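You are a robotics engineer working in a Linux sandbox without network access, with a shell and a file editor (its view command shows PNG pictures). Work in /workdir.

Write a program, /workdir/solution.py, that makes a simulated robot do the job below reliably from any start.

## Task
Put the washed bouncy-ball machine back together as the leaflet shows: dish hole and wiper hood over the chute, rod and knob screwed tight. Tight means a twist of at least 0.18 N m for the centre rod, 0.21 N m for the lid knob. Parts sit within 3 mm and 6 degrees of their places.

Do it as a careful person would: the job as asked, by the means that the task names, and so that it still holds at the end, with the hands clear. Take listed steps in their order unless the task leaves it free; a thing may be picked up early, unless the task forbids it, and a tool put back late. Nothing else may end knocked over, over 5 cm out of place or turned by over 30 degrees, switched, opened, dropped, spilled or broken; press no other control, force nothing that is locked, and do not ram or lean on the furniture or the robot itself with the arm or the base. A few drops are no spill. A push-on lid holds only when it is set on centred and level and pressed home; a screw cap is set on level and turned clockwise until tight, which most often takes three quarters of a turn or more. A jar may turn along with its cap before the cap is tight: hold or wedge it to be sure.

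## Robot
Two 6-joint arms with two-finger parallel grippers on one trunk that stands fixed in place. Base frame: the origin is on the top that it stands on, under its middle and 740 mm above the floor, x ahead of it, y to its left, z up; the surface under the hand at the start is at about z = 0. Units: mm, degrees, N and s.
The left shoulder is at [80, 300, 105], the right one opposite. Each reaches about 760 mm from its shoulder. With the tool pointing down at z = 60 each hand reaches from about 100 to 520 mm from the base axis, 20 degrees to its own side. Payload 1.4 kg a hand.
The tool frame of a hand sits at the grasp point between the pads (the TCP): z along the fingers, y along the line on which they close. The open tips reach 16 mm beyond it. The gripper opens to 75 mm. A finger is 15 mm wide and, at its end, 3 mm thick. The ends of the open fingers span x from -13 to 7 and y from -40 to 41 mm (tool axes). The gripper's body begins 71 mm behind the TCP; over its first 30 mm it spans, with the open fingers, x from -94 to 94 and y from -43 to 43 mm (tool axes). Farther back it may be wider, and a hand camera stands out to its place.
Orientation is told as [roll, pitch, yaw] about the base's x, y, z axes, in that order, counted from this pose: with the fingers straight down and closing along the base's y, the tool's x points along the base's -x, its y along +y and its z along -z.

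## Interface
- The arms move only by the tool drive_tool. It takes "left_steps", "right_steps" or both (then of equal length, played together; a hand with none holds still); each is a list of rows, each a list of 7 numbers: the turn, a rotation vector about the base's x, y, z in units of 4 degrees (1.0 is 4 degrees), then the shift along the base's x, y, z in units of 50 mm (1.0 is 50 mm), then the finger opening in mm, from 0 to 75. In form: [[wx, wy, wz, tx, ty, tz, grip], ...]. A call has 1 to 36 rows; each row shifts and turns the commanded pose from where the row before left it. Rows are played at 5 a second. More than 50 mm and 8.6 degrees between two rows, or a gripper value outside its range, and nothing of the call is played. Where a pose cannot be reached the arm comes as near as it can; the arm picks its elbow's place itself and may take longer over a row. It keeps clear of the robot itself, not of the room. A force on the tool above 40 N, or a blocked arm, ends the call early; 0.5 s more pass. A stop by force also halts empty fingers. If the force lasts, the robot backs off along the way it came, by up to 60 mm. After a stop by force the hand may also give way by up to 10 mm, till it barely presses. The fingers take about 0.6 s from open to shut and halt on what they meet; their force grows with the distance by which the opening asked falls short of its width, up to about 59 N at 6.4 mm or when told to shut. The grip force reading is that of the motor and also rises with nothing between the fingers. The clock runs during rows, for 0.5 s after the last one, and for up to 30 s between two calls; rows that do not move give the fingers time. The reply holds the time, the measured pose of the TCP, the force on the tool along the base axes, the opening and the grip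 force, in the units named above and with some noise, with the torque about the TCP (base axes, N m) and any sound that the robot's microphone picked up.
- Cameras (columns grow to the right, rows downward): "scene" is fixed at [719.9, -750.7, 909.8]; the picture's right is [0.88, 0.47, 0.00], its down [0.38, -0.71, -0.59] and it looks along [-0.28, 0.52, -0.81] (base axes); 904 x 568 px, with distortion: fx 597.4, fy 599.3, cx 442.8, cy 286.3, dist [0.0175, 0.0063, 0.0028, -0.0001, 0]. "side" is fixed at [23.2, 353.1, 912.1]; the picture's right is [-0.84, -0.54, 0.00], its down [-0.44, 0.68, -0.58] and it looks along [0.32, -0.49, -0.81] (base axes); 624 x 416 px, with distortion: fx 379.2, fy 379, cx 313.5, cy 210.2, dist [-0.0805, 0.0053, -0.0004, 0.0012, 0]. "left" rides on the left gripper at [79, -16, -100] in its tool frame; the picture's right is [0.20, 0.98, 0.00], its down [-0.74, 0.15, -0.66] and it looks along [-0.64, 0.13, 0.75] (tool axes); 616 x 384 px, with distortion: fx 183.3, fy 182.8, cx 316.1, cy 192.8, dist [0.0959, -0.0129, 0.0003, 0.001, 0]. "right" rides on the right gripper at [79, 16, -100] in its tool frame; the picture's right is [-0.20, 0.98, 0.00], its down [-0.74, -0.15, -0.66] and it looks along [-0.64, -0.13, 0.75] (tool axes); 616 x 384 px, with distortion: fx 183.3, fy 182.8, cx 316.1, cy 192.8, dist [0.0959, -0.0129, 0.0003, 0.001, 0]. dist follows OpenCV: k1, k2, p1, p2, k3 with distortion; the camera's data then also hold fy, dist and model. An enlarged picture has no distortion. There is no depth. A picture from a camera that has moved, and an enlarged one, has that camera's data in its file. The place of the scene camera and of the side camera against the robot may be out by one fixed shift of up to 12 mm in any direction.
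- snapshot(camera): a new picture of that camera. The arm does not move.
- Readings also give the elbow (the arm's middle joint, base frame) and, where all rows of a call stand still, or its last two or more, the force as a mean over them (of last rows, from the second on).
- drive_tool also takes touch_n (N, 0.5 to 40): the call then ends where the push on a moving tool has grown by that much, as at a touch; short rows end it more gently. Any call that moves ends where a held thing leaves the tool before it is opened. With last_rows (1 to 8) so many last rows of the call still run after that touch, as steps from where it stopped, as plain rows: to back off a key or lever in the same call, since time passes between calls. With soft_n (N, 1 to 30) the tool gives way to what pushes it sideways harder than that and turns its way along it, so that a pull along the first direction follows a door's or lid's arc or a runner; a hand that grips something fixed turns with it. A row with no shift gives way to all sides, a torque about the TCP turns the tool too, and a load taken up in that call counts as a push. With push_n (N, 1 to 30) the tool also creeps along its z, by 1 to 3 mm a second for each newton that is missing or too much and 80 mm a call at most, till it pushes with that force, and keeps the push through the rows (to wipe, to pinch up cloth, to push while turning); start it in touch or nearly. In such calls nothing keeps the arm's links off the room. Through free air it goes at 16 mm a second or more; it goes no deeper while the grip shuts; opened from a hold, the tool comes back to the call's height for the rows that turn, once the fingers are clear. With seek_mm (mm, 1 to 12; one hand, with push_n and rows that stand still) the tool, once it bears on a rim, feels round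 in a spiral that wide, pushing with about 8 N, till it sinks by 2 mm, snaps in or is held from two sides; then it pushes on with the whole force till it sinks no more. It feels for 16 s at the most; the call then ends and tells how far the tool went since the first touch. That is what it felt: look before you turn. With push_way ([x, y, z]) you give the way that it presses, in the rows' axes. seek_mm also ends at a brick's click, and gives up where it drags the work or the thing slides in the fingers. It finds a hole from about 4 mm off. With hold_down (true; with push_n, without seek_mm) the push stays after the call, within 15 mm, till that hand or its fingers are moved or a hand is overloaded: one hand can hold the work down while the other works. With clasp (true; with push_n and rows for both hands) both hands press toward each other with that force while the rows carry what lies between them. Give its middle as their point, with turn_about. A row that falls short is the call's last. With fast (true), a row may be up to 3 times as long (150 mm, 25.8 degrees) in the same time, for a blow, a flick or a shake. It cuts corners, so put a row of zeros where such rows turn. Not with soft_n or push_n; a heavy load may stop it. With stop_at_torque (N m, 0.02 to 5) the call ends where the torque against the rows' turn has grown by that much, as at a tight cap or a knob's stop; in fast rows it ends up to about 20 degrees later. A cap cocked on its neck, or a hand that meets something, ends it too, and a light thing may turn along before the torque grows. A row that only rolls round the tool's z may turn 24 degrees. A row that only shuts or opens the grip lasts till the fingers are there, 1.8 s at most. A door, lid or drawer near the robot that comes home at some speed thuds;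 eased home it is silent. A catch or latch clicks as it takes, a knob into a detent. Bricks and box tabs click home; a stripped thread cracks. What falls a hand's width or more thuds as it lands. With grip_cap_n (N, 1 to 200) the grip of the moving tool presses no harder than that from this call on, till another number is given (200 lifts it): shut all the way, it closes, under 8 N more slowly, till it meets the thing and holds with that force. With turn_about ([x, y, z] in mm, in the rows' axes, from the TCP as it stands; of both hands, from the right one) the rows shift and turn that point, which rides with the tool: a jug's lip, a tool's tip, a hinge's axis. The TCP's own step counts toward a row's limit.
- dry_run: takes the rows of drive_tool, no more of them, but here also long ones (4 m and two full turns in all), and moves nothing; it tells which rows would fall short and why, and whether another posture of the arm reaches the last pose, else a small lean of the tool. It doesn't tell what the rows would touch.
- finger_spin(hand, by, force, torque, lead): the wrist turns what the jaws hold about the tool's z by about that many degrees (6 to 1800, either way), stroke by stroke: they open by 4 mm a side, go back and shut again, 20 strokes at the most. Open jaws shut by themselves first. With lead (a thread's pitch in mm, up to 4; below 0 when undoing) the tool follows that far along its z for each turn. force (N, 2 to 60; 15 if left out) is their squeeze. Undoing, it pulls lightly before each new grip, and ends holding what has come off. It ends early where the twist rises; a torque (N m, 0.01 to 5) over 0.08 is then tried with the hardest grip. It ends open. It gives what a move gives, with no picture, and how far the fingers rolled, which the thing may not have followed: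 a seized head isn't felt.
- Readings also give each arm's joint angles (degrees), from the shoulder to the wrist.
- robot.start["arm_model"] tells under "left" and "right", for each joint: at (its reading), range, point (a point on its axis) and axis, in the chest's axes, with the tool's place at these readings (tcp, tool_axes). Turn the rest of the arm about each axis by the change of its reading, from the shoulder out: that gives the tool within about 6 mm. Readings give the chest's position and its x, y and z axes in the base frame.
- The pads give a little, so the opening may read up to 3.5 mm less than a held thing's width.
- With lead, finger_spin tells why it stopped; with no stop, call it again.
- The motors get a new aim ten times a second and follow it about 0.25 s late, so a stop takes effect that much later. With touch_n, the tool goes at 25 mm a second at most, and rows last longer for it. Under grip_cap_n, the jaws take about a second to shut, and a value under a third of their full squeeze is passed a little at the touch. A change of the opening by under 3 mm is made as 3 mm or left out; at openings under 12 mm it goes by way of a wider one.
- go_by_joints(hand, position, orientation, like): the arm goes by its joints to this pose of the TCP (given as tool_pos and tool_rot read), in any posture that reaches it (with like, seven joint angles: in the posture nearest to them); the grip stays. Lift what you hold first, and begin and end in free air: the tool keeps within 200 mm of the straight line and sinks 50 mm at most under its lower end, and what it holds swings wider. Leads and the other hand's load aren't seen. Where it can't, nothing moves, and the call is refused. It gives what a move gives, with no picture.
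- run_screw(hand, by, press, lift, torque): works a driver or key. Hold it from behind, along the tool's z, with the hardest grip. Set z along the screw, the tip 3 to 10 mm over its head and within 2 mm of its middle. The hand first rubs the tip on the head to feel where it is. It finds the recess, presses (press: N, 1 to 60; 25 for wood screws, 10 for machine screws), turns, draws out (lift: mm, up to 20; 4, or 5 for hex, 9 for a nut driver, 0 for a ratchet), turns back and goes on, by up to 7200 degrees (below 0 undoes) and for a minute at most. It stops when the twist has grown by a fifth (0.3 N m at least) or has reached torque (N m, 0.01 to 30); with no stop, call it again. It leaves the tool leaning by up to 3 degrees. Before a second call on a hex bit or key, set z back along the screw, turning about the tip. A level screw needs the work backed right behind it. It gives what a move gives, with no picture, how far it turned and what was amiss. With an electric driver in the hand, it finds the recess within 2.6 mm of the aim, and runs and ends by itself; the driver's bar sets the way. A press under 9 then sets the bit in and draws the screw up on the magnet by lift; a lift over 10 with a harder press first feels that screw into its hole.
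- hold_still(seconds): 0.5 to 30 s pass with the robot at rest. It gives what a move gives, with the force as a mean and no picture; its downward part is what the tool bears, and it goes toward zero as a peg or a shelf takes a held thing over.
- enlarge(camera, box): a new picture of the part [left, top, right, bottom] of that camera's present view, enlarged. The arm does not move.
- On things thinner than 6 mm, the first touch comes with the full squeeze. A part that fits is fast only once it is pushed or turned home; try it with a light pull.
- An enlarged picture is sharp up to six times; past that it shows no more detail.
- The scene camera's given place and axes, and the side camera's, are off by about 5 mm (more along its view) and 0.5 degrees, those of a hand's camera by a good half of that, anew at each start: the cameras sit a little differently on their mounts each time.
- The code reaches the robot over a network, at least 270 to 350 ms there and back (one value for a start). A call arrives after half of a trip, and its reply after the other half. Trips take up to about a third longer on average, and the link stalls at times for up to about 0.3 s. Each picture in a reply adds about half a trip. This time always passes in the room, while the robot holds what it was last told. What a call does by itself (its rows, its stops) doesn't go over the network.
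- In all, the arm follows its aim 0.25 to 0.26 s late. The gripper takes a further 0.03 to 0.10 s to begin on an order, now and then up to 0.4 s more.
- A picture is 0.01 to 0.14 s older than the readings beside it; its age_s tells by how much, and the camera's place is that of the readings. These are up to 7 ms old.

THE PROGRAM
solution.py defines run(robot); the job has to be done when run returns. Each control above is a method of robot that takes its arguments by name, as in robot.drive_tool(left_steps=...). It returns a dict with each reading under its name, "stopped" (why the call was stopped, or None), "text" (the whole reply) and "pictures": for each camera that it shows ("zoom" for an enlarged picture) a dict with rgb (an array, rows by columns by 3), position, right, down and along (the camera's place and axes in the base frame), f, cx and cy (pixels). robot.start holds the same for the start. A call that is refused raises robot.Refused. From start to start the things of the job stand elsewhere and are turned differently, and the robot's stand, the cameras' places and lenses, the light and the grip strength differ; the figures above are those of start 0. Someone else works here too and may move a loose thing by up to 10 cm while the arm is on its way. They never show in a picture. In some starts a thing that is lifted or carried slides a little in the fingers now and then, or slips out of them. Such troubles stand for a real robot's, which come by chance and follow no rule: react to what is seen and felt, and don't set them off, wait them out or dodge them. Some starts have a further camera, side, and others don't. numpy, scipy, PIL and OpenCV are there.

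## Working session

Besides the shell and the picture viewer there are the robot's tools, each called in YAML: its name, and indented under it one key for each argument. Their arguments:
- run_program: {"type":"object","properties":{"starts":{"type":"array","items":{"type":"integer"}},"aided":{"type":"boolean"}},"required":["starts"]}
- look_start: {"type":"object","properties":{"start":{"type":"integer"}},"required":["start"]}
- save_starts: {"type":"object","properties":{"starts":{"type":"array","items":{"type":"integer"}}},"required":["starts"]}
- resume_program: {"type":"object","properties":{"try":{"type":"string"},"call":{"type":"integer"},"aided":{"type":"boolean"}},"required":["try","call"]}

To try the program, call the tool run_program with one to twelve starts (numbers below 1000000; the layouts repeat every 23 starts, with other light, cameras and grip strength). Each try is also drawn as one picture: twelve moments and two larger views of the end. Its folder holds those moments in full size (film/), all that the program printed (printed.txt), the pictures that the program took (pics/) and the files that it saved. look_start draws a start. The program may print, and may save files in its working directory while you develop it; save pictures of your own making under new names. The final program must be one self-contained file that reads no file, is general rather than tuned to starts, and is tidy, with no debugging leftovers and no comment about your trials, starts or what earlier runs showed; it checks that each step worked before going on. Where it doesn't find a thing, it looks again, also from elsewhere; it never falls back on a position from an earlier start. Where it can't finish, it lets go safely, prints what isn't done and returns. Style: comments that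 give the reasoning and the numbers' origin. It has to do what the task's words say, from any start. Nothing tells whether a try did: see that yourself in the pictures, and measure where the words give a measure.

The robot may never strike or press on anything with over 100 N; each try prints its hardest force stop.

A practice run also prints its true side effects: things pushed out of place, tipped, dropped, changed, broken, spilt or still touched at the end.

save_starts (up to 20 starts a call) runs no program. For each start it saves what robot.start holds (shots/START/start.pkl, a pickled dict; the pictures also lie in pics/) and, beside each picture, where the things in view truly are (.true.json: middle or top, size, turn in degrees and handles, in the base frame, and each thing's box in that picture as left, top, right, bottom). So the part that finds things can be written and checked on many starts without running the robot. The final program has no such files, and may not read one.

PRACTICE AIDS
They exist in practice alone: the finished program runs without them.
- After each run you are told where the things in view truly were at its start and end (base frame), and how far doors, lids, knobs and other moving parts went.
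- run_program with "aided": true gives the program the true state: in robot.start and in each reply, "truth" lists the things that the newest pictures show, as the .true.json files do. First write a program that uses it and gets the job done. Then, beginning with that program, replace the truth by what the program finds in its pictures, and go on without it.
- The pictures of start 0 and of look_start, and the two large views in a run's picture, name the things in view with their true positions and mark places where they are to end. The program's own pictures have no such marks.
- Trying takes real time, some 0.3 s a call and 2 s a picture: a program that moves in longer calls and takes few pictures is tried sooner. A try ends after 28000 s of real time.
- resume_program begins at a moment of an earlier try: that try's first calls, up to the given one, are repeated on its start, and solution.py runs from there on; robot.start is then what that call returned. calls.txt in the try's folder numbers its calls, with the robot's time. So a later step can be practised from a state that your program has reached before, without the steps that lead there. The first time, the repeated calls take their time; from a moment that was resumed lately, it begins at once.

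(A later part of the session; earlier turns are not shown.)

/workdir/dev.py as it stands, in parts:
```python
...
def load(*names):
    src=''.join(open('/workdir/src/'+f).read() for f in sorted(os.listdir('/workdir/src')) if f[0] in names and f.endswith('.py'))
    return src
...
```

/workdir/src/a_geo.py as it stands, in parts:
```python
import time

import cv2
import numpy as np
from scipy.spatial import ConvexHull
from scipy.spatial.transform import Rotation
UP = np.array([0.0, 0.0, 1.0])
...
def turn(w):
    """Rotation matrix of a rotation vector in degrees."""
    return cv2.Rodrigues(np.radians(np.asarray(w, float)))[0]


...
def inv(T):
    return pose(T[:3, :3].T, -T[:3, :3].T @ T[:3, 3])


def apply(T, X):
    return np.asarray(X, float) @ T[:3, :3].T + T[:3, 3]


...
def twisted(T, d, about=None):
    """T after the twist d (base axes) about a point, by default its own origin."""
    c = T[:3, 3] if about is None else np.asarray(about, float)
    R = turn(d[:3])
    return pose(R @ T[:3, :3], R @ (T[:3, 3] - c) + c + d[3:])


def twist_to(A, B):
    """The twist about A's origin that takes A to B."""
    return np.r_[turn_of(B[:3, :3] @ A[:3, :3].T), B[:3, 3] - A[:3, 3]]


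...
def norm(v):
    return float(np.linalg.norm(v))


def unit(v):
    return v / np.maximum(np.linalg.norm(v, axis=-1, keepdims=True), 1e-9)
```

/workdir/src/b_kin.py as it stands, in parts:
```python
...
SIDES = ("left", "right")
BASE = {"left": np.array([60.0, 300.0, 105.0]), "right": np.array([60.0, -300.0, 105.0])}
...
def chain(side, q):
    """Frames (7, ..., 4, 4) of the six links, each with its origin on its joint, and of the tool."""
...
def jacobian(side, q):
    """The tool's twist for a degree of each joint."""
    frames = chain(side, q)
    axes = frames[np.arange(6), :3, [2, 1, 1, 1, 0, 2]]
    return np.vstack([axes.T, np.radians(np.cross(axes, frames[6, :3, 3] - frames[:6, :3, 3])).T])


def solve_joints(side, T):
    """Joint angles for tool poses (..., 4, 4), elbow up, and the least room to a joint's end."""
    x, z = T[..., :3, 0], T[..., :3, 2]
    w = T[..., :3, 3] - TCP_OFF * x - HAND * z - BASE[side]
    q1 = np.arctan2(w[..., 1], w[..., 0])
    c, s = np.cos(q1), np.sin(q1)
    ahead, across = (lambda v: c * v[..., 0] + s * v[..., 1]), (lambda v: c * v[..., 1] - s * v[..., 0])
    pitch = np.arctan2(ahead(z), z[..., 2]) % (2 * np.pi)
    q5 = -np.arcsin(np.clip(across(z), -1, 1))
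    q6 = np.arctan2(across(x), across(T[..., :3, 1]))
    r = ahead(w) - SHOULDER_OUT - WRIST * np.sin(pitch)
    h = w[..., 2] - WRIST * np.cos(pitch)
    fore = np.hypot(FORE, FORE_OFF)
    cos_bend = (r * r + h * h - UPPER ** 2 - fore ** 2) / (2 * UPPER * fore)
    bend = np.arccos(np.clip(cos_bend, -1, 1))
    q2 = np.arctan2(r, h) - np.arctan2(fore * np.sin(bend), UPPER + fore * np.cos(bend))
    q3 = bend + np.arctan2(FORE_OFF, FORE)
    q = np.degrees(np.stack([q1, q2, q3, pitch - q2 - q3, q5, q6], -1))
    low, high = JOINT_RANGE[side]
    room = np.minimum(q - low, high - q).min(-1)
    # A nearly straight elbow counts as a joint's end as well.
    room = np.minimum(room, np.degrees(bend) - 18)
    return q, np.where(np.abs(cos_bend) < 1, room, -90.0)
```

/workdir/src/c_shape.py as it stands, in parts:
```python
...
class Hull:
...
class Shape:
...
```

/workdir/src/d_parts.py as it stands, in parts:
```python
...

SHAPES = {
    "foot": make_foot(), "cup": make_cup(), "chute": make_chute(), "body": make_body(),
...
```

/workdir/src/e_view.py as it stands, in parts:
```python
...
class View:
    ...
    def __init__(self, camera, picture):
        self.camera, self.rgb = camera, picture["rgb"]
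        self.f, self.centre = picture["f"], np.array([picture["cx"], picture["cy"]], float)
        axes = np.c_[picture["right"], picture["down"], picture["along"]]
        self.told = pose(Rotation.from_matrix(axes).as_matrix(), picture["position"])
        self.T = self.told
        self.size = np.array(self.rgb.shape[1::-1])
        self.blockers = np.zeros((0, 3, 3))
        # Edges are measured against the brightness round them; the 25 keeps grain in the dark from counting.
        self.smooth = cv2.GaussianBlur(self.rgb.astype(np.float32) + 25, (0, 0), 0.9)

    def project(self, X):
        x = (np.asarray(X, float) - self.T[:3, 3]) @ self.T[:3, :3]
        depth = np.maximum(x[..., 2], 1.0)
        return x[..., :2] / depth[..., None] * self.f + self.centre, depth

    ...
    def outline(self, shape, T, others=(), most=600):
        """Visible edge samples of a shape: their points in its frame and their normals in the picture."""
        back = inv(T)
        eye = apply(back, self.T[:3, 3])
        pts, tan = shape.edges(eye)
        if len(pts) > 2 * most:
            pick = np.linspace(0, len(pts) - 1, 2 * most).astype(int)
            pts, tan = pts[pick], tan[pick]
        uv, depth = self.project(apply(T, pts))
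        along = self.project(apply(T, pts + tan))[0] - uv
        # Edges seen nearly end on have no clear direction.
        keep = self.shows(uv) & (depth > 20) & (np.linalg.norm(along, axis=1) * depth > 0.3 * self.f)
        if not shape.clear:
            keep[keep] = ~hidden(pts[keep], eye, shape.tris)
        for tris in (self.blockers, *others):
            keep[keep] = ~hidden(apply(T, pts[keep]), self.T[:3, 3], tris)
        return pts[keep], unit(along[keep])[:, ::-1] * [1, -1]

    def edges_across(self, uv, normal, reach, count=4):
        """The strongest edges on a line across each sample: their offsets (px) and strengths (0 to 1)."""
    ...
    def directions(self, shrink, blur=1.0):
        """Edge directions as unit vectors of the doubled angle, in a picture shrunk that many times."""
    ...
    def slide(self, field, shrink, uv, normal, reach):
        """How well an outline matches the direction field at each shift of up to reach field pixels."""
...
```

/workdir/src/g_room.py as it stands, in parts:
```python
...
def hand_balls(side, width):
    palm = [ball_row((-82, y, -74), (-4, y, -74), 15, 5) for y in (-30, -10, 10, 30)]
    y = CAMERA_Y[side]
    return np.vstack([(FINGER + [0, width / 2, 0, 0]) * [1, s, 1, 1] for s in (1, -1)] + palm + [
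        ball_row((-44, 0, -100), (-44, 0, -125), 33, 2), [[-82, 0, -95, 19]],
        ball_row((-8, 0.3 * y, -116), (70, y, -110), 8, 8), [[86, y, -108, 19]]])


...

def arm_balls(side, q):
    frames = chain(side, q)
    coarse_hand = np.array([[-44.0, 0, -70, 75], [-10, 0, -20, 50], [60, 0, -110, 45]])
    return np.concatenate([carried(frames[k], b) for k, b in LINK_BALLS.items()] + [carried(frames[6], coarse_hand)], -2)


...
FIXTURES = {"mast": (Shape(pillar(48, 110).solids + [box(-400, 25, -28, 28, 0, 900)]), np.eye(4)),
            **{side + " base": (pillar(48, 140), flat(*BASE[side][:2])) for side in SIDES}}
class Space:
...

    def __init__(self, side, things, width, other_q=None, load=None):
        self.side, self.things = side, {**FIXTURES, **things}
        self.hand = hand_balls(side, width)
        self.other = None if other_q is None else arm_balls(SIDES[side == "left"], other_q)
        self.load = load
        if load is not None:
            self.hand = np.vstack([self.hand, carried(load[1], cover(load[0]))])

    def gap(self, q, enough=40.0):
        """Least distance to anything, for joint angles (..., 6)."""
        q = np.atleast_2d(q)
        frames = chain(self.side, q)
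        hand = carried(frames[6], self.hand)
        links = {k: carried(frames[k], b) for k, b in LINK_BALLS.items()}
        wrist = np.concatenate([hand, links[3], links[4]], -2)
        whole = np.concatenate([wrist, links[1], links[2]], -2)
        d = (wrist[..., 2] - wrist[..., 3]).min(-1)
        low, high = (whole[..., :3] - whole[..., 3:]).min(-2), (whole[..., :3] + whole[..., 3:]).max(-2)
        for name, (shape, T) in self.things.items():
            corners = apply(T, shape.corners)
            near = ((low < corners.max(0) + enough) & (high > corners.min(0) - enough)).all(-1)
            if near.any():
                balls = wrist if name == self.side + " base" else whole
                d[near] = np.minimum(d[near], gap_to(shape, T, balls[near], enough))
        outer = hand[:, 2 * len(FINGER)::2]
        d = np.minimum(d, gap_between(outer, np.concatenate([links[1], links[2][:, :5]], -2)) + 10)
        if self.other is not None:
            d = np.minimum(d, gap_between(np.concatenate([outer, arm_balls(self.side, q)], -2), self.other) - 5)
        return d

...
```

```bash
cd /workdir; mkdir -p old; cp -r src old/src1; python3 - <<'E'
s=open('src/b_kin.py').read()
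s=s.replace('''def solve_joints(side, T):
    """Joint angles for tool poses (..., 4, 4), elbow up, and the least room to a joint's end."""''','''def gravity(side, q):
    """Rough torque (N m) of the arm's weight on each joint; it only shapes the sag that is learnt."""
    frames = chain(side, q)
    axes = frames[np.arange(6), :3, [2, 1, 1, 1, 0, 2]]
    torque = np.zeros(6)
    for link, at, kg in ((1, (0, 0, 132), 1.4), (2, (-50, 0, 130), 1.0), (3, (-30, 0, 50), 0.45),
                         (4, (0, 0, 10), 0.4), (5, (9, 0, 76), 0.7)):
        moment = np.cross(apply(frames[link], at) - frames[:6, :3, 3], -9.81e-3 * kg * UP)
        torque[:link + 1] += (axes * moment).sum(1)[:link + 1]
    return torque


def solve_joints(side, T, offset=0.0):
    """Joint readings for tool poses (..., 4, 4), elbow up, and the least room to a joint's end."""''')
s=s.replace("q5, q6], -1))\n","q5, q6], -1)) - offset\n")
s+='''

class Linkage:
    """An arm as it truly stands: its base displaced, and each joint off its reading by an offset."""

    def __init__(self, side, base=np.eye(4), offset=0.0):
        self.side, self.base, self.offset = side, base, offset

    def frames(self, q):
        return self.base @ chain(self.side, q + self.offset)

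    def joints(self, T):
        return solve_joints(self.side, inv(self.base) @ T, self.offset)

    def as_read(self, T):
        """What the robot reads when the tool is truly at T."""
        return chain(self.side, self.joints(T)[0])[6]
'''
open('src/b_kin.py','w').write(s)

s=open('src/g_room.py').read()
s=s.replace('''def arm_balls(side, q):
    frames = chain(side, q)
''','''def arm_balls(frames):
''')
s=s.replace('''    def __init__(self, side, things, width, other_q=None, load=None):
        self.side, self.things = side, {**FIXTURES, **things}
        self.hand = hand_balls(side, width)
        self.other = None if other_q is None else arm_balls(SIDES[side == "left"], other_q)
        self.load = load
''','''    def __init__(self, linkage, things, width, other=None, load=None):
        """things: {name: (shape, pose)}; other: the other arm's balls; load: (shape, pose in the tool's frame)."""
        self.side, self.frames, self.things = linkage.side, linkage.frames, {**FIXTURES, **things}
        self.hand, self.other, self.load = hand_balls(self.side, width), other, load
''')
s=s.replace("chain(self.side, ","self.frames(").replace("arm_balls(self.side, q)","arm_balls(frames)")
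open('src/g_room.py','w').write(s)

s=open('src/e_view.py').read()
s=s.replace("        self.blockers = np.zeros((0, 3, 3))\n","        self.arms = np.zeros((0, 4))\n")
s=s.replace('''        for tris in (self.blockers, *others):
''','''        keep[keep] = ~behind_balls(apply(T, pts[keep]), self.T[:3, 3], self.arms)
        for tris in others:
''')
open('src/e_view.py','w').write(s)
open('src/c_shape.py','a').write('''

def behind_balls(X, eye, balls):
    """Which points lie behind one of the balls (x, y, z, radius), seen from eye."""
    C, far = balls[:, :3] - eye, np.linalg.norm(X - eye, axis=1)
    along = unit(X - eye) @ C.T
    return (((C * C).sum(1) - along ** 2 < balls[:, 3] ** 2) & (along > 0) & (along < far[:, None])).any(1)
''')
s=open('src/a_geo.py').read()
s=s.replace("from scipy.spatial import ConvexHull","from scipy.linalg import block_diag\nfrom scipy.spatial import ConvexHull").replace("import time\n\n","import copy\nimport functools\n\n")
open('src/a_geo.py','w').write(s)
E
cat > src/f_fit.py <<'E'


# ---------------------------------------------------------------- where everything is

def spread(tilt, yaw, xy, z):
    """Covariance of a twist, from standard deviations in degrees and mm."""
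    return np.diag(np.square([tilt, tilt, yaw, xy, xy, z]))


def lever(d):
    """Maps a twist about a point to the same motion about that point plus d."""
    A = np.eye(6)
    A[3:, :3] = np.radians(np.cross(np.eye(3), d)).T
    return A


def axes_of(T):
    return np.kron(np.eye(2), T[:3, :3])


class Sight:
    """One thing in one picture: the model's edge samples and the picture's edges near them."""

    def __init__(self, view, thing):
        self.view, self.thing, self.other = view, thing, view.camera
        self.pts, self.match = np.zeros((0, 3)), 0.0

    def search(self, belief, reach):
        self.pts, self.normal = belief.outline(self.view, self.thing)
        if len(self.pts) < 12:
            self.pts = self.pts[:0]
            return
        self.uv, depth = self.view.project(apply(belief.pose(self.thing), self.pts))
        self.px = self.view.f / np.median(depth)
        self.offsets, self.strength = self.view.edges_across(self.uv, self.normal, int(reach * self.px) + 3)

    def rows(self, belief, width):
        """Weighted misses and their change with a twist of the thing. width: tolerance in mm."""
        if len(self.pts) == 0:
            return np.zeros((0, 6)), np.zeros(0)
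        view, T = self.view, belief.pose(self.thing)
        view.T = belief.pose(view.camera)
        X = apply(T, self.pts)
        uv, depth = view.project(X)
        miss = self.offsets - ((uv - self.uv) * self.normal).sum(1)[:, None]
        near = self.strength * np.exp(-0.5 * (miss / max(width * self.px, 0.9)) ** 2)
        total = near.sum(1)
        miss = (near * miss).sum(1) / (total + 1e-9)
        self.match = float(near.max(1).mean())
        g = np.c_[self.normal * view.f, -(self.normal * (uv - view.centre)).sum(1)] / depth[:, None] @ view.T[:3, :3].T
        J = np.c_[np.radians(np.cross(X - T[:3, 3], g)), g]
        # Errors of the model and of the edges run along whole edges, so many samples count as few.
        sigma = np.hypot(max(0.15, 0.4 * width) * self.px, 0.35) * np.sqrt(max(1.0, len(X) / 40))
        scale = np.sqrt(total / (total + 0.15)) / sigma
        return J * scale[:, None], miss * scale


class Tie:
    """A thing lies at T in the frame of another (or of the base), give or take cov (base axes)."""

    def __init__(self, thing, other, T, cov):
        self.thing, self.other, self.T = thing, other, T
        self.weight = np.linalg.inv(np.linalg.cholesky(cov))

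    def rows(self, belief, width):
        return self.weight, self.weight @ twist_to(belief.pose(self.thing), belief.pose(self.other) @ self.T)


PLAY = 0.13  # degrees by which a joint's play shifts it, depending on how it last moved


class Belief:
    """Poses of arms, cameras and things with one joint covariance: an iterated Kalman filter.

    Each pose hangs on a parent (a hand, the foot, or None for the base). An arm is known by its
    base's pose and its joints' offsets, sag and play, so each picture from a hand teaches it too.
    """

    def __init__(self):
        self.value, self.parent, self.at, self.shapes, self.q = {}, {}, {}, {}, {}
        self.P = np.zeros((0, 0))
        for side in SIDES:
            # Spreads as found by comparing hand pictures of known things with the joint readings.
            self.add(side + " base", pose(p=BASE[side]), spread(1.2, 0.1, 8, 4))
            self.add(side + " offset", np.zeros(6), np.eye(6) * 1.6 ** 2)
            self.add(side + " sag", np.zeros(6), np.diag(np.square([0, 0.12, 0.12, 0.5, 0.8, 1.5])))
            self.add(side + " play", np.zeros(6), np.eye(6) * PLAY ** 2)
            self.parent[side] = side + " base"

    def copy(self):
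        twin = copy.copy(self)
        twin.__dict__.update({key: item.copy() for key, item in vars(self).items()})
        return twin

    def add(self, name, value, cov, parent=None):
        """Sets a pose afresh, independent of all else; cov is in the parent's axes."""
        if name not in self.at:
            self.at[name] = slice(len(self.P), len(self.P) + 6)
            self.P = np.pad(self.P, (0, 6))
        i = self.at[name]
        self.P[i], self.P[:, i] = 0, 0
        self.P[i, i] = cov
        self.value[name], self.parent[name] = value, parent

    def blur(self, name, cov):
        """The thing may have moved by cov (base axes)."""
        R = axes_of(self.pose(self.parent[name]))
        self.P[self.at[name], self.at[name]] += R.T @ cov @ R

    def attach(self, name, parent):
        A = np.eye(len(self.P))
        A[self.at[name]] = axes_of(self.pose(parent)).T @ self.jac(name, parent)
        self.P = A @ self.P @ A.T
        self.value[name], self.parent[name] = self.pose(name, parent), parent

    def read(self, side, q):
        """Takes new joint readings. A joint that has moved forgets where it was in its play."""
        keep, i = np.exp(-np.abs(q - self.q.get(side, q)) / 1.0), self.at[side + " play"]
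        self.P[i] *= keep[:, None]
        self.P[:, i] *= keep
        self.P[i, i] += np.diag(1 - keep ** 2) * PLAY ** 2
        self.value[side + " play"] = self.value[side + " play"] * keep
        self.q[side] = q
        self.value[side + " weight"] = gravity(side, q)

    def linkage(self, side):
        offset, sag, play, weight = (self.value[side + key] for key in (" offset", " sag", " play", " weight"))
        return Linkage(side, self.value[side + " base"] @ pose(p=-BASE[side]), offset + sag * weight + play)

    def pose(self, name, seen_from=None):
        if seen_from is not None:
            return inv(self.pose(seen_from)) @ self.pose(name)
        if name in SIDES:
            return self.linkage(name).frames(self.q[name])[6]
        return np.eye(4) if name is None else self.pose(self.parent[name]) @ self.value[name]

    def jac(self, name, other=None):
        """How a pose twists (base axes) with the unknowns, by itself or against another."""
        J, origin = np.zeros((6, len(self.P))), self.pose(name)[:3, 3]
        for link, sign in ((name, 1), (other, -1)):
            while link is not None:
                part = sign * lever(origin - self.pose(link)[:3, 3]) @ axes_of(self.pose(self.parent[link]))
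                if link in SIDES:
                    part = part @ jacobian(link, self.q[link] + self.linkage(link).offset)
                    for key, scale in ((" offset", 1), (" play", 1), (" sag", self.value[link + " weight"])):
                        J[:, self.at[link + key]] += part * scale
                else:
                    J[:, self.at[link]] += part
                link = self.parent[link]
        return J

    def cov(self, name, other=None):
        J = self.jac(name, other)
        return J @ self.P @ J.T

    def step(self, prior, facts, width=0.0):
        """One Gauss-Newton step toward the best mix of the prior belief and the facts."""
        rows = [fact.rows(self, width) for fact in facts]
        J = np.vstack([self.jac(fact.thing, fact.other) for fact in facts])
        H = block_diag(*[A.T @ A for A, _ in rows])
        x = np.concatenate([twist_to(prior.value[n], self.value[n]) if self.value[n].ndim == 2
                            else self.value[n] - prior.value[n] for n in self.at])
        PJ = prior.P @ J.T
        gain = PJ @ np.linalg.inv(np.eye(len(J)) + H @ J @ PJ)
        x = gain @ (np.concatenate([A.T @ miss for A, miss in rows]) + H @ J @ x)
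        for n, i in self.at.items():
            self.value[n] = twisted(prior.value[n], x[i]) if self.value[n].ndim == 2 else prior.value[n] + x[i]
        P = prior.P - gain @ H @ PJ.T
        self.P = (P + P.T) / 2

    def learn(self, *facts):
        self.step(self.copy(), facts)

    def outline(self, view, name, most=500):
        view.T = self.pose(view.camera)
        toward = lambda n: apply(self.pose(n), self.shapes[n].middle) - view.T[:3, 3]
        size = lambda n: np.arcsin(min(1.0, self.shapes[n].radius / norm(toward(n))))
        others = [apply(self.pose(n), shape.tris) for n, shape in self.shapes.items() if n != name and not shape.clear
                  and unit(toward(n)) @ unit(toward(name)) > np.cos(size(n) + size(name))]
        return view.outline(self.shapes[name], self.pose(name), others, most)

    def catch(self, view, group):
        """Slides the outline of things that move as one over a picture, as far as they may be off."""
        lines = [(self.pose(n), *self.outline(view, n, 250)) for n in group]
        X, normal = np.vstack([apply(T, pts) for T, pts, _ in lines]), np.vstack([n for *_, n in lines])
        if len(X) < 25:
            return None
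        T, middle = self.pose(group[0]), X.mean(0)
        (at,), (depth,) = view.project([middle])
        px = view.f / depth
        across = np.c_[np.eye(2) * view.f, view.centre - at] / depth @ view.T[:3, :3].T
        to_middle = lever(middle - T[:3, 3])
        cov = to_middle @ self.cov(group[0], view.camera) @ to_middle.T
        blur = across @ cov[3:, 3:] @ across.T
        sigma, radius = np.sqrt(np.linalg.eigvalsh(blur)[1]), np.linalg.norm(X - middle, axis=1).mean()
        if sigma < 0.8 * px and np.radians(np.sqrt(cov[2, 2])) * radius < 0.8:
            return None
        shrink = float(np.clip(0.9 * px, 1, 5))
        reach, field = int((3.5 * sigma + 2 * px) / shrink) + 1, view.directions(shrink)
        shifts = np.dstack(np.meshgrid(*[np.arange(-reach, reach + 1) * shrink] * 2))
        unlikely = ((shifts @ np.linalg.inv(blur + px ** 2 * np.eye(2))) * shifts).sum(-1)
        pace = np.degrees(1.8 / radius)
        count, found = min(8, int(2.5 * np.sqrt(cov[2, 2]) / pace + 0.5)), []
        for yaw in np.arange(-count, count + 1) * pace:
            uv = view.project((X - middle) @ turn(UP * yaw).T + middle)[0]
            score = view.slide(field, shrink, uv, normal, reach) - 0.004 * (unlikely + yaw ** 2 / (cov[2, 2] + 1))
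            found.append((score.max(), yaw, *shifts.reshape(-1, 2)[score.argmax()]))
        _, yaw, *shift = max(found)
        ray = unit(view.ray(at + shift))
        moved = twisted(T, np.r_[UP * yaw, view.T[:3, 3] + ray * norm(middle - view.T[:3, 3]) - middle], middle)
        vague = spread(20, pace if count else 20, 0.5, 0.5)
        vague[3:, 3:] += 50 ** 2 * np.outer(ray, ray)
        back = np.linalg.inv(to_middle)
        return Tie(group[0], view.camera, inv(view.T) @ moved, back @ vague @ back.T)

    def fitted(self, views, names):
        """The belief after pulling these things onto the pictures' edges, and the sights that did it."""
        trial, hints, groups = self.copy(), [], {}
        for name in names:
            groups.setdefault("foot" if self.parent[name] == "foot" else name, []).append(name)
        for view in views:
            for group in groups.values():
                hint = trial.catch(view, group)
                if hint is not None:
                    hints.append(hint)
                    trial.step(self, hints)
        sights = [Sight(view, name) for view in views for name in names]
        for widths in ((1.6, 1.3, 1.0, 0.8), (0.6, 0.45, 0.3, 0.3, 0.25, 0.25)):
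            for sight in sights:
                sight.search(trial, 2.5 * widths[0])
            for width in widths:
                trial.step(self, sights, width)
        return trial, sights
E
python3 - <<'E'
import dev
s=open('/workdir/src/d_parts.py').read()
s=s.replace('''SHAPES = {''','''@functools.lru_cache(None)
def make_fingers(width):
    """Both fingers in the tool's frame. Sections: z, front x, back x, inner y, outer y."""
    cuts = ((16, 6.9, -3, -0.37, 2.97), (7, 7.1, -12, 0, 4.5), (-11.4, 7.35, -28.3, 0.71, 7.58),
            (-36, 7.47, -49.9, 2.4, 17.7), (-71, 7.5, -90, 3, 30))
    corners = lambda cuts, s: [(x, s * (y + width / 2), z) for z, *ends in cuts for x in ends[:2] for y in ends[2:]]
    return Shape([Hull(corners(part, s)) for part in (cuts[:3], cuts[2:]) for s in (1, -1)])


SHAPES = {''')
open('/workdir/src/d_parts.py','w').write(s)
E
python3 - <<'E'
import pickle
d=pickle.load(open('/workdir/shots/0/start.pkl','rb'))
print([k for k in d]); print({k:v for k,v in d['pictures']['left'].items() if k!='rgb'})
import json
for t in json.load(open('/workdir/shots/3/pics/000_scene.true.json')) if 0 else []: pass
E
ls shots/3 shots/3/pics; python3 -c "
import json,glob
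d=json.load(open(sorted(glob.glob('/workdir/shots/3/pics/*scene*true.json'))[0]))
print(str(d)[:1500])"
```

```text
['stopped', 'text', 't', 'left_tool_pos', 'left_tool_rot', 'left_force', 'left_wrist_torque', 'left_width', 'left_grasp_force', 'left_joint angles', 'left_elbow', 'right_tool_pos', 'right_tool_rot', 'right_force', 'right_wrist_torque', 'right_width', 'right_grasp_force', 'right_joint angles', 'right_elbow', 'chest position', 'chest axes', 'pictures', 'arm_model']
{'position': array([320.6, 280.4, 210.6]), 'right': array([-0.2035,  0.9791,  0.0023]), 'down': array([0.752 , 0.1547, 0.6408]), 'along': array([ 0.627 ,  0.132 , -0.7677]), 'f': 183.3, 'cx': 316.1, 'cy': 192.8, 'fy': 182.8, 'dist': array([ 0.0959, -0.0129,  0.0003,  0.001 ,  0.    ]), 'model': 'radial', 'age_s': 0.023}
shots/3:
pics
start.pkl

shots/3/pics:
000_left.json
000_left.png
000_left.true.json
000_right.json
000_right.png
000_right.true.json
000_scene.json
000_scene.png
000_scene.true.json
000_side.json
000_side.png
000_side.true.json
{'time_s': 0.0, 'things': [{'name': 'machine foot', 'centre': [380.0, 84.0, 82.0], 'size': [140.0, 156.0, 164.0], 'yaw': 90.0, 'tilt': 0, 'foot_top_z': [0.0, 164.0], 'box': [348, 221, 422, 284]}, {'name': 'coin cup', 'centre': [149.0, 33.0, 18.0], 'size': [56.0, 28.0, 36.0], 'yaw': 16.0, 'tilt': 0, 'foot_top_z': [0.0, 36.0], 'box': [462, 282, 494, 309]}, {'name': 'ball chute', 'centre': [162.0, 136.0, 17.0], 'size': [38.0, 64.0, 33.0], 'yaw': -118.0, 'tilt': 0, 'foot_top_z': [0.0, 33.0], 'box': [430, 310, 462, 351]}, {'name': 'machine body', 'centre': [363.0, 371.0, 50.0], 'size': [112.0, 112.0, 100.0], 'yaw': -124.0, 'tilt': 0, 'foot_top_z': [0.0, 100.0], 'box': [245, 316, 329, 409]}, {'name': 'coin mechanism', 'centre': [194.0, 309.0, 27.0], 'size': [62.0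, 40.0, 54.0], 'yaw': -30.0, 'tilt': 0, 'foot_top_z': [0.0, 54.0], 'box': [365, 368, 394, 409]}, {'name': 'hopper dish', 'centre': [160.0, 440.0, 19.0], 'size': [124.0, 124.0, 38.0], 'yaw': -162.0, 'tilt': 0, 'foot_top_z': [0.0, 38.0], 'box': [310, 418, 398, 502]}, {'name': 'pocket wheel', 'centre': [254.0, -79.0, 12.0], 'size': [102.0, 102.0, 24.0], 'yaw': -68.0, 'tilt': 0, 'foot_top_z': [0.0, 25.0], 'box': [440, 217, 488, 259]}, {'name': 'wiper plate', 'centre': [400.0, -217.0, 12.0], 'size': [44.0, 89.0, 23.0], 'yaw': -84.0, 'tilt': 0, 'foot_top_z': [0.0, 23.0], 'box': [424, 158, 462, 184]}, {'name': 'clear globe', 'centre': [435.0, -406.0, 50.0], 'size': [114.0, 114.0, 100.0], 'yaw': -87.0, 'tilt': 0, 'foot_top_z': [0.0
```

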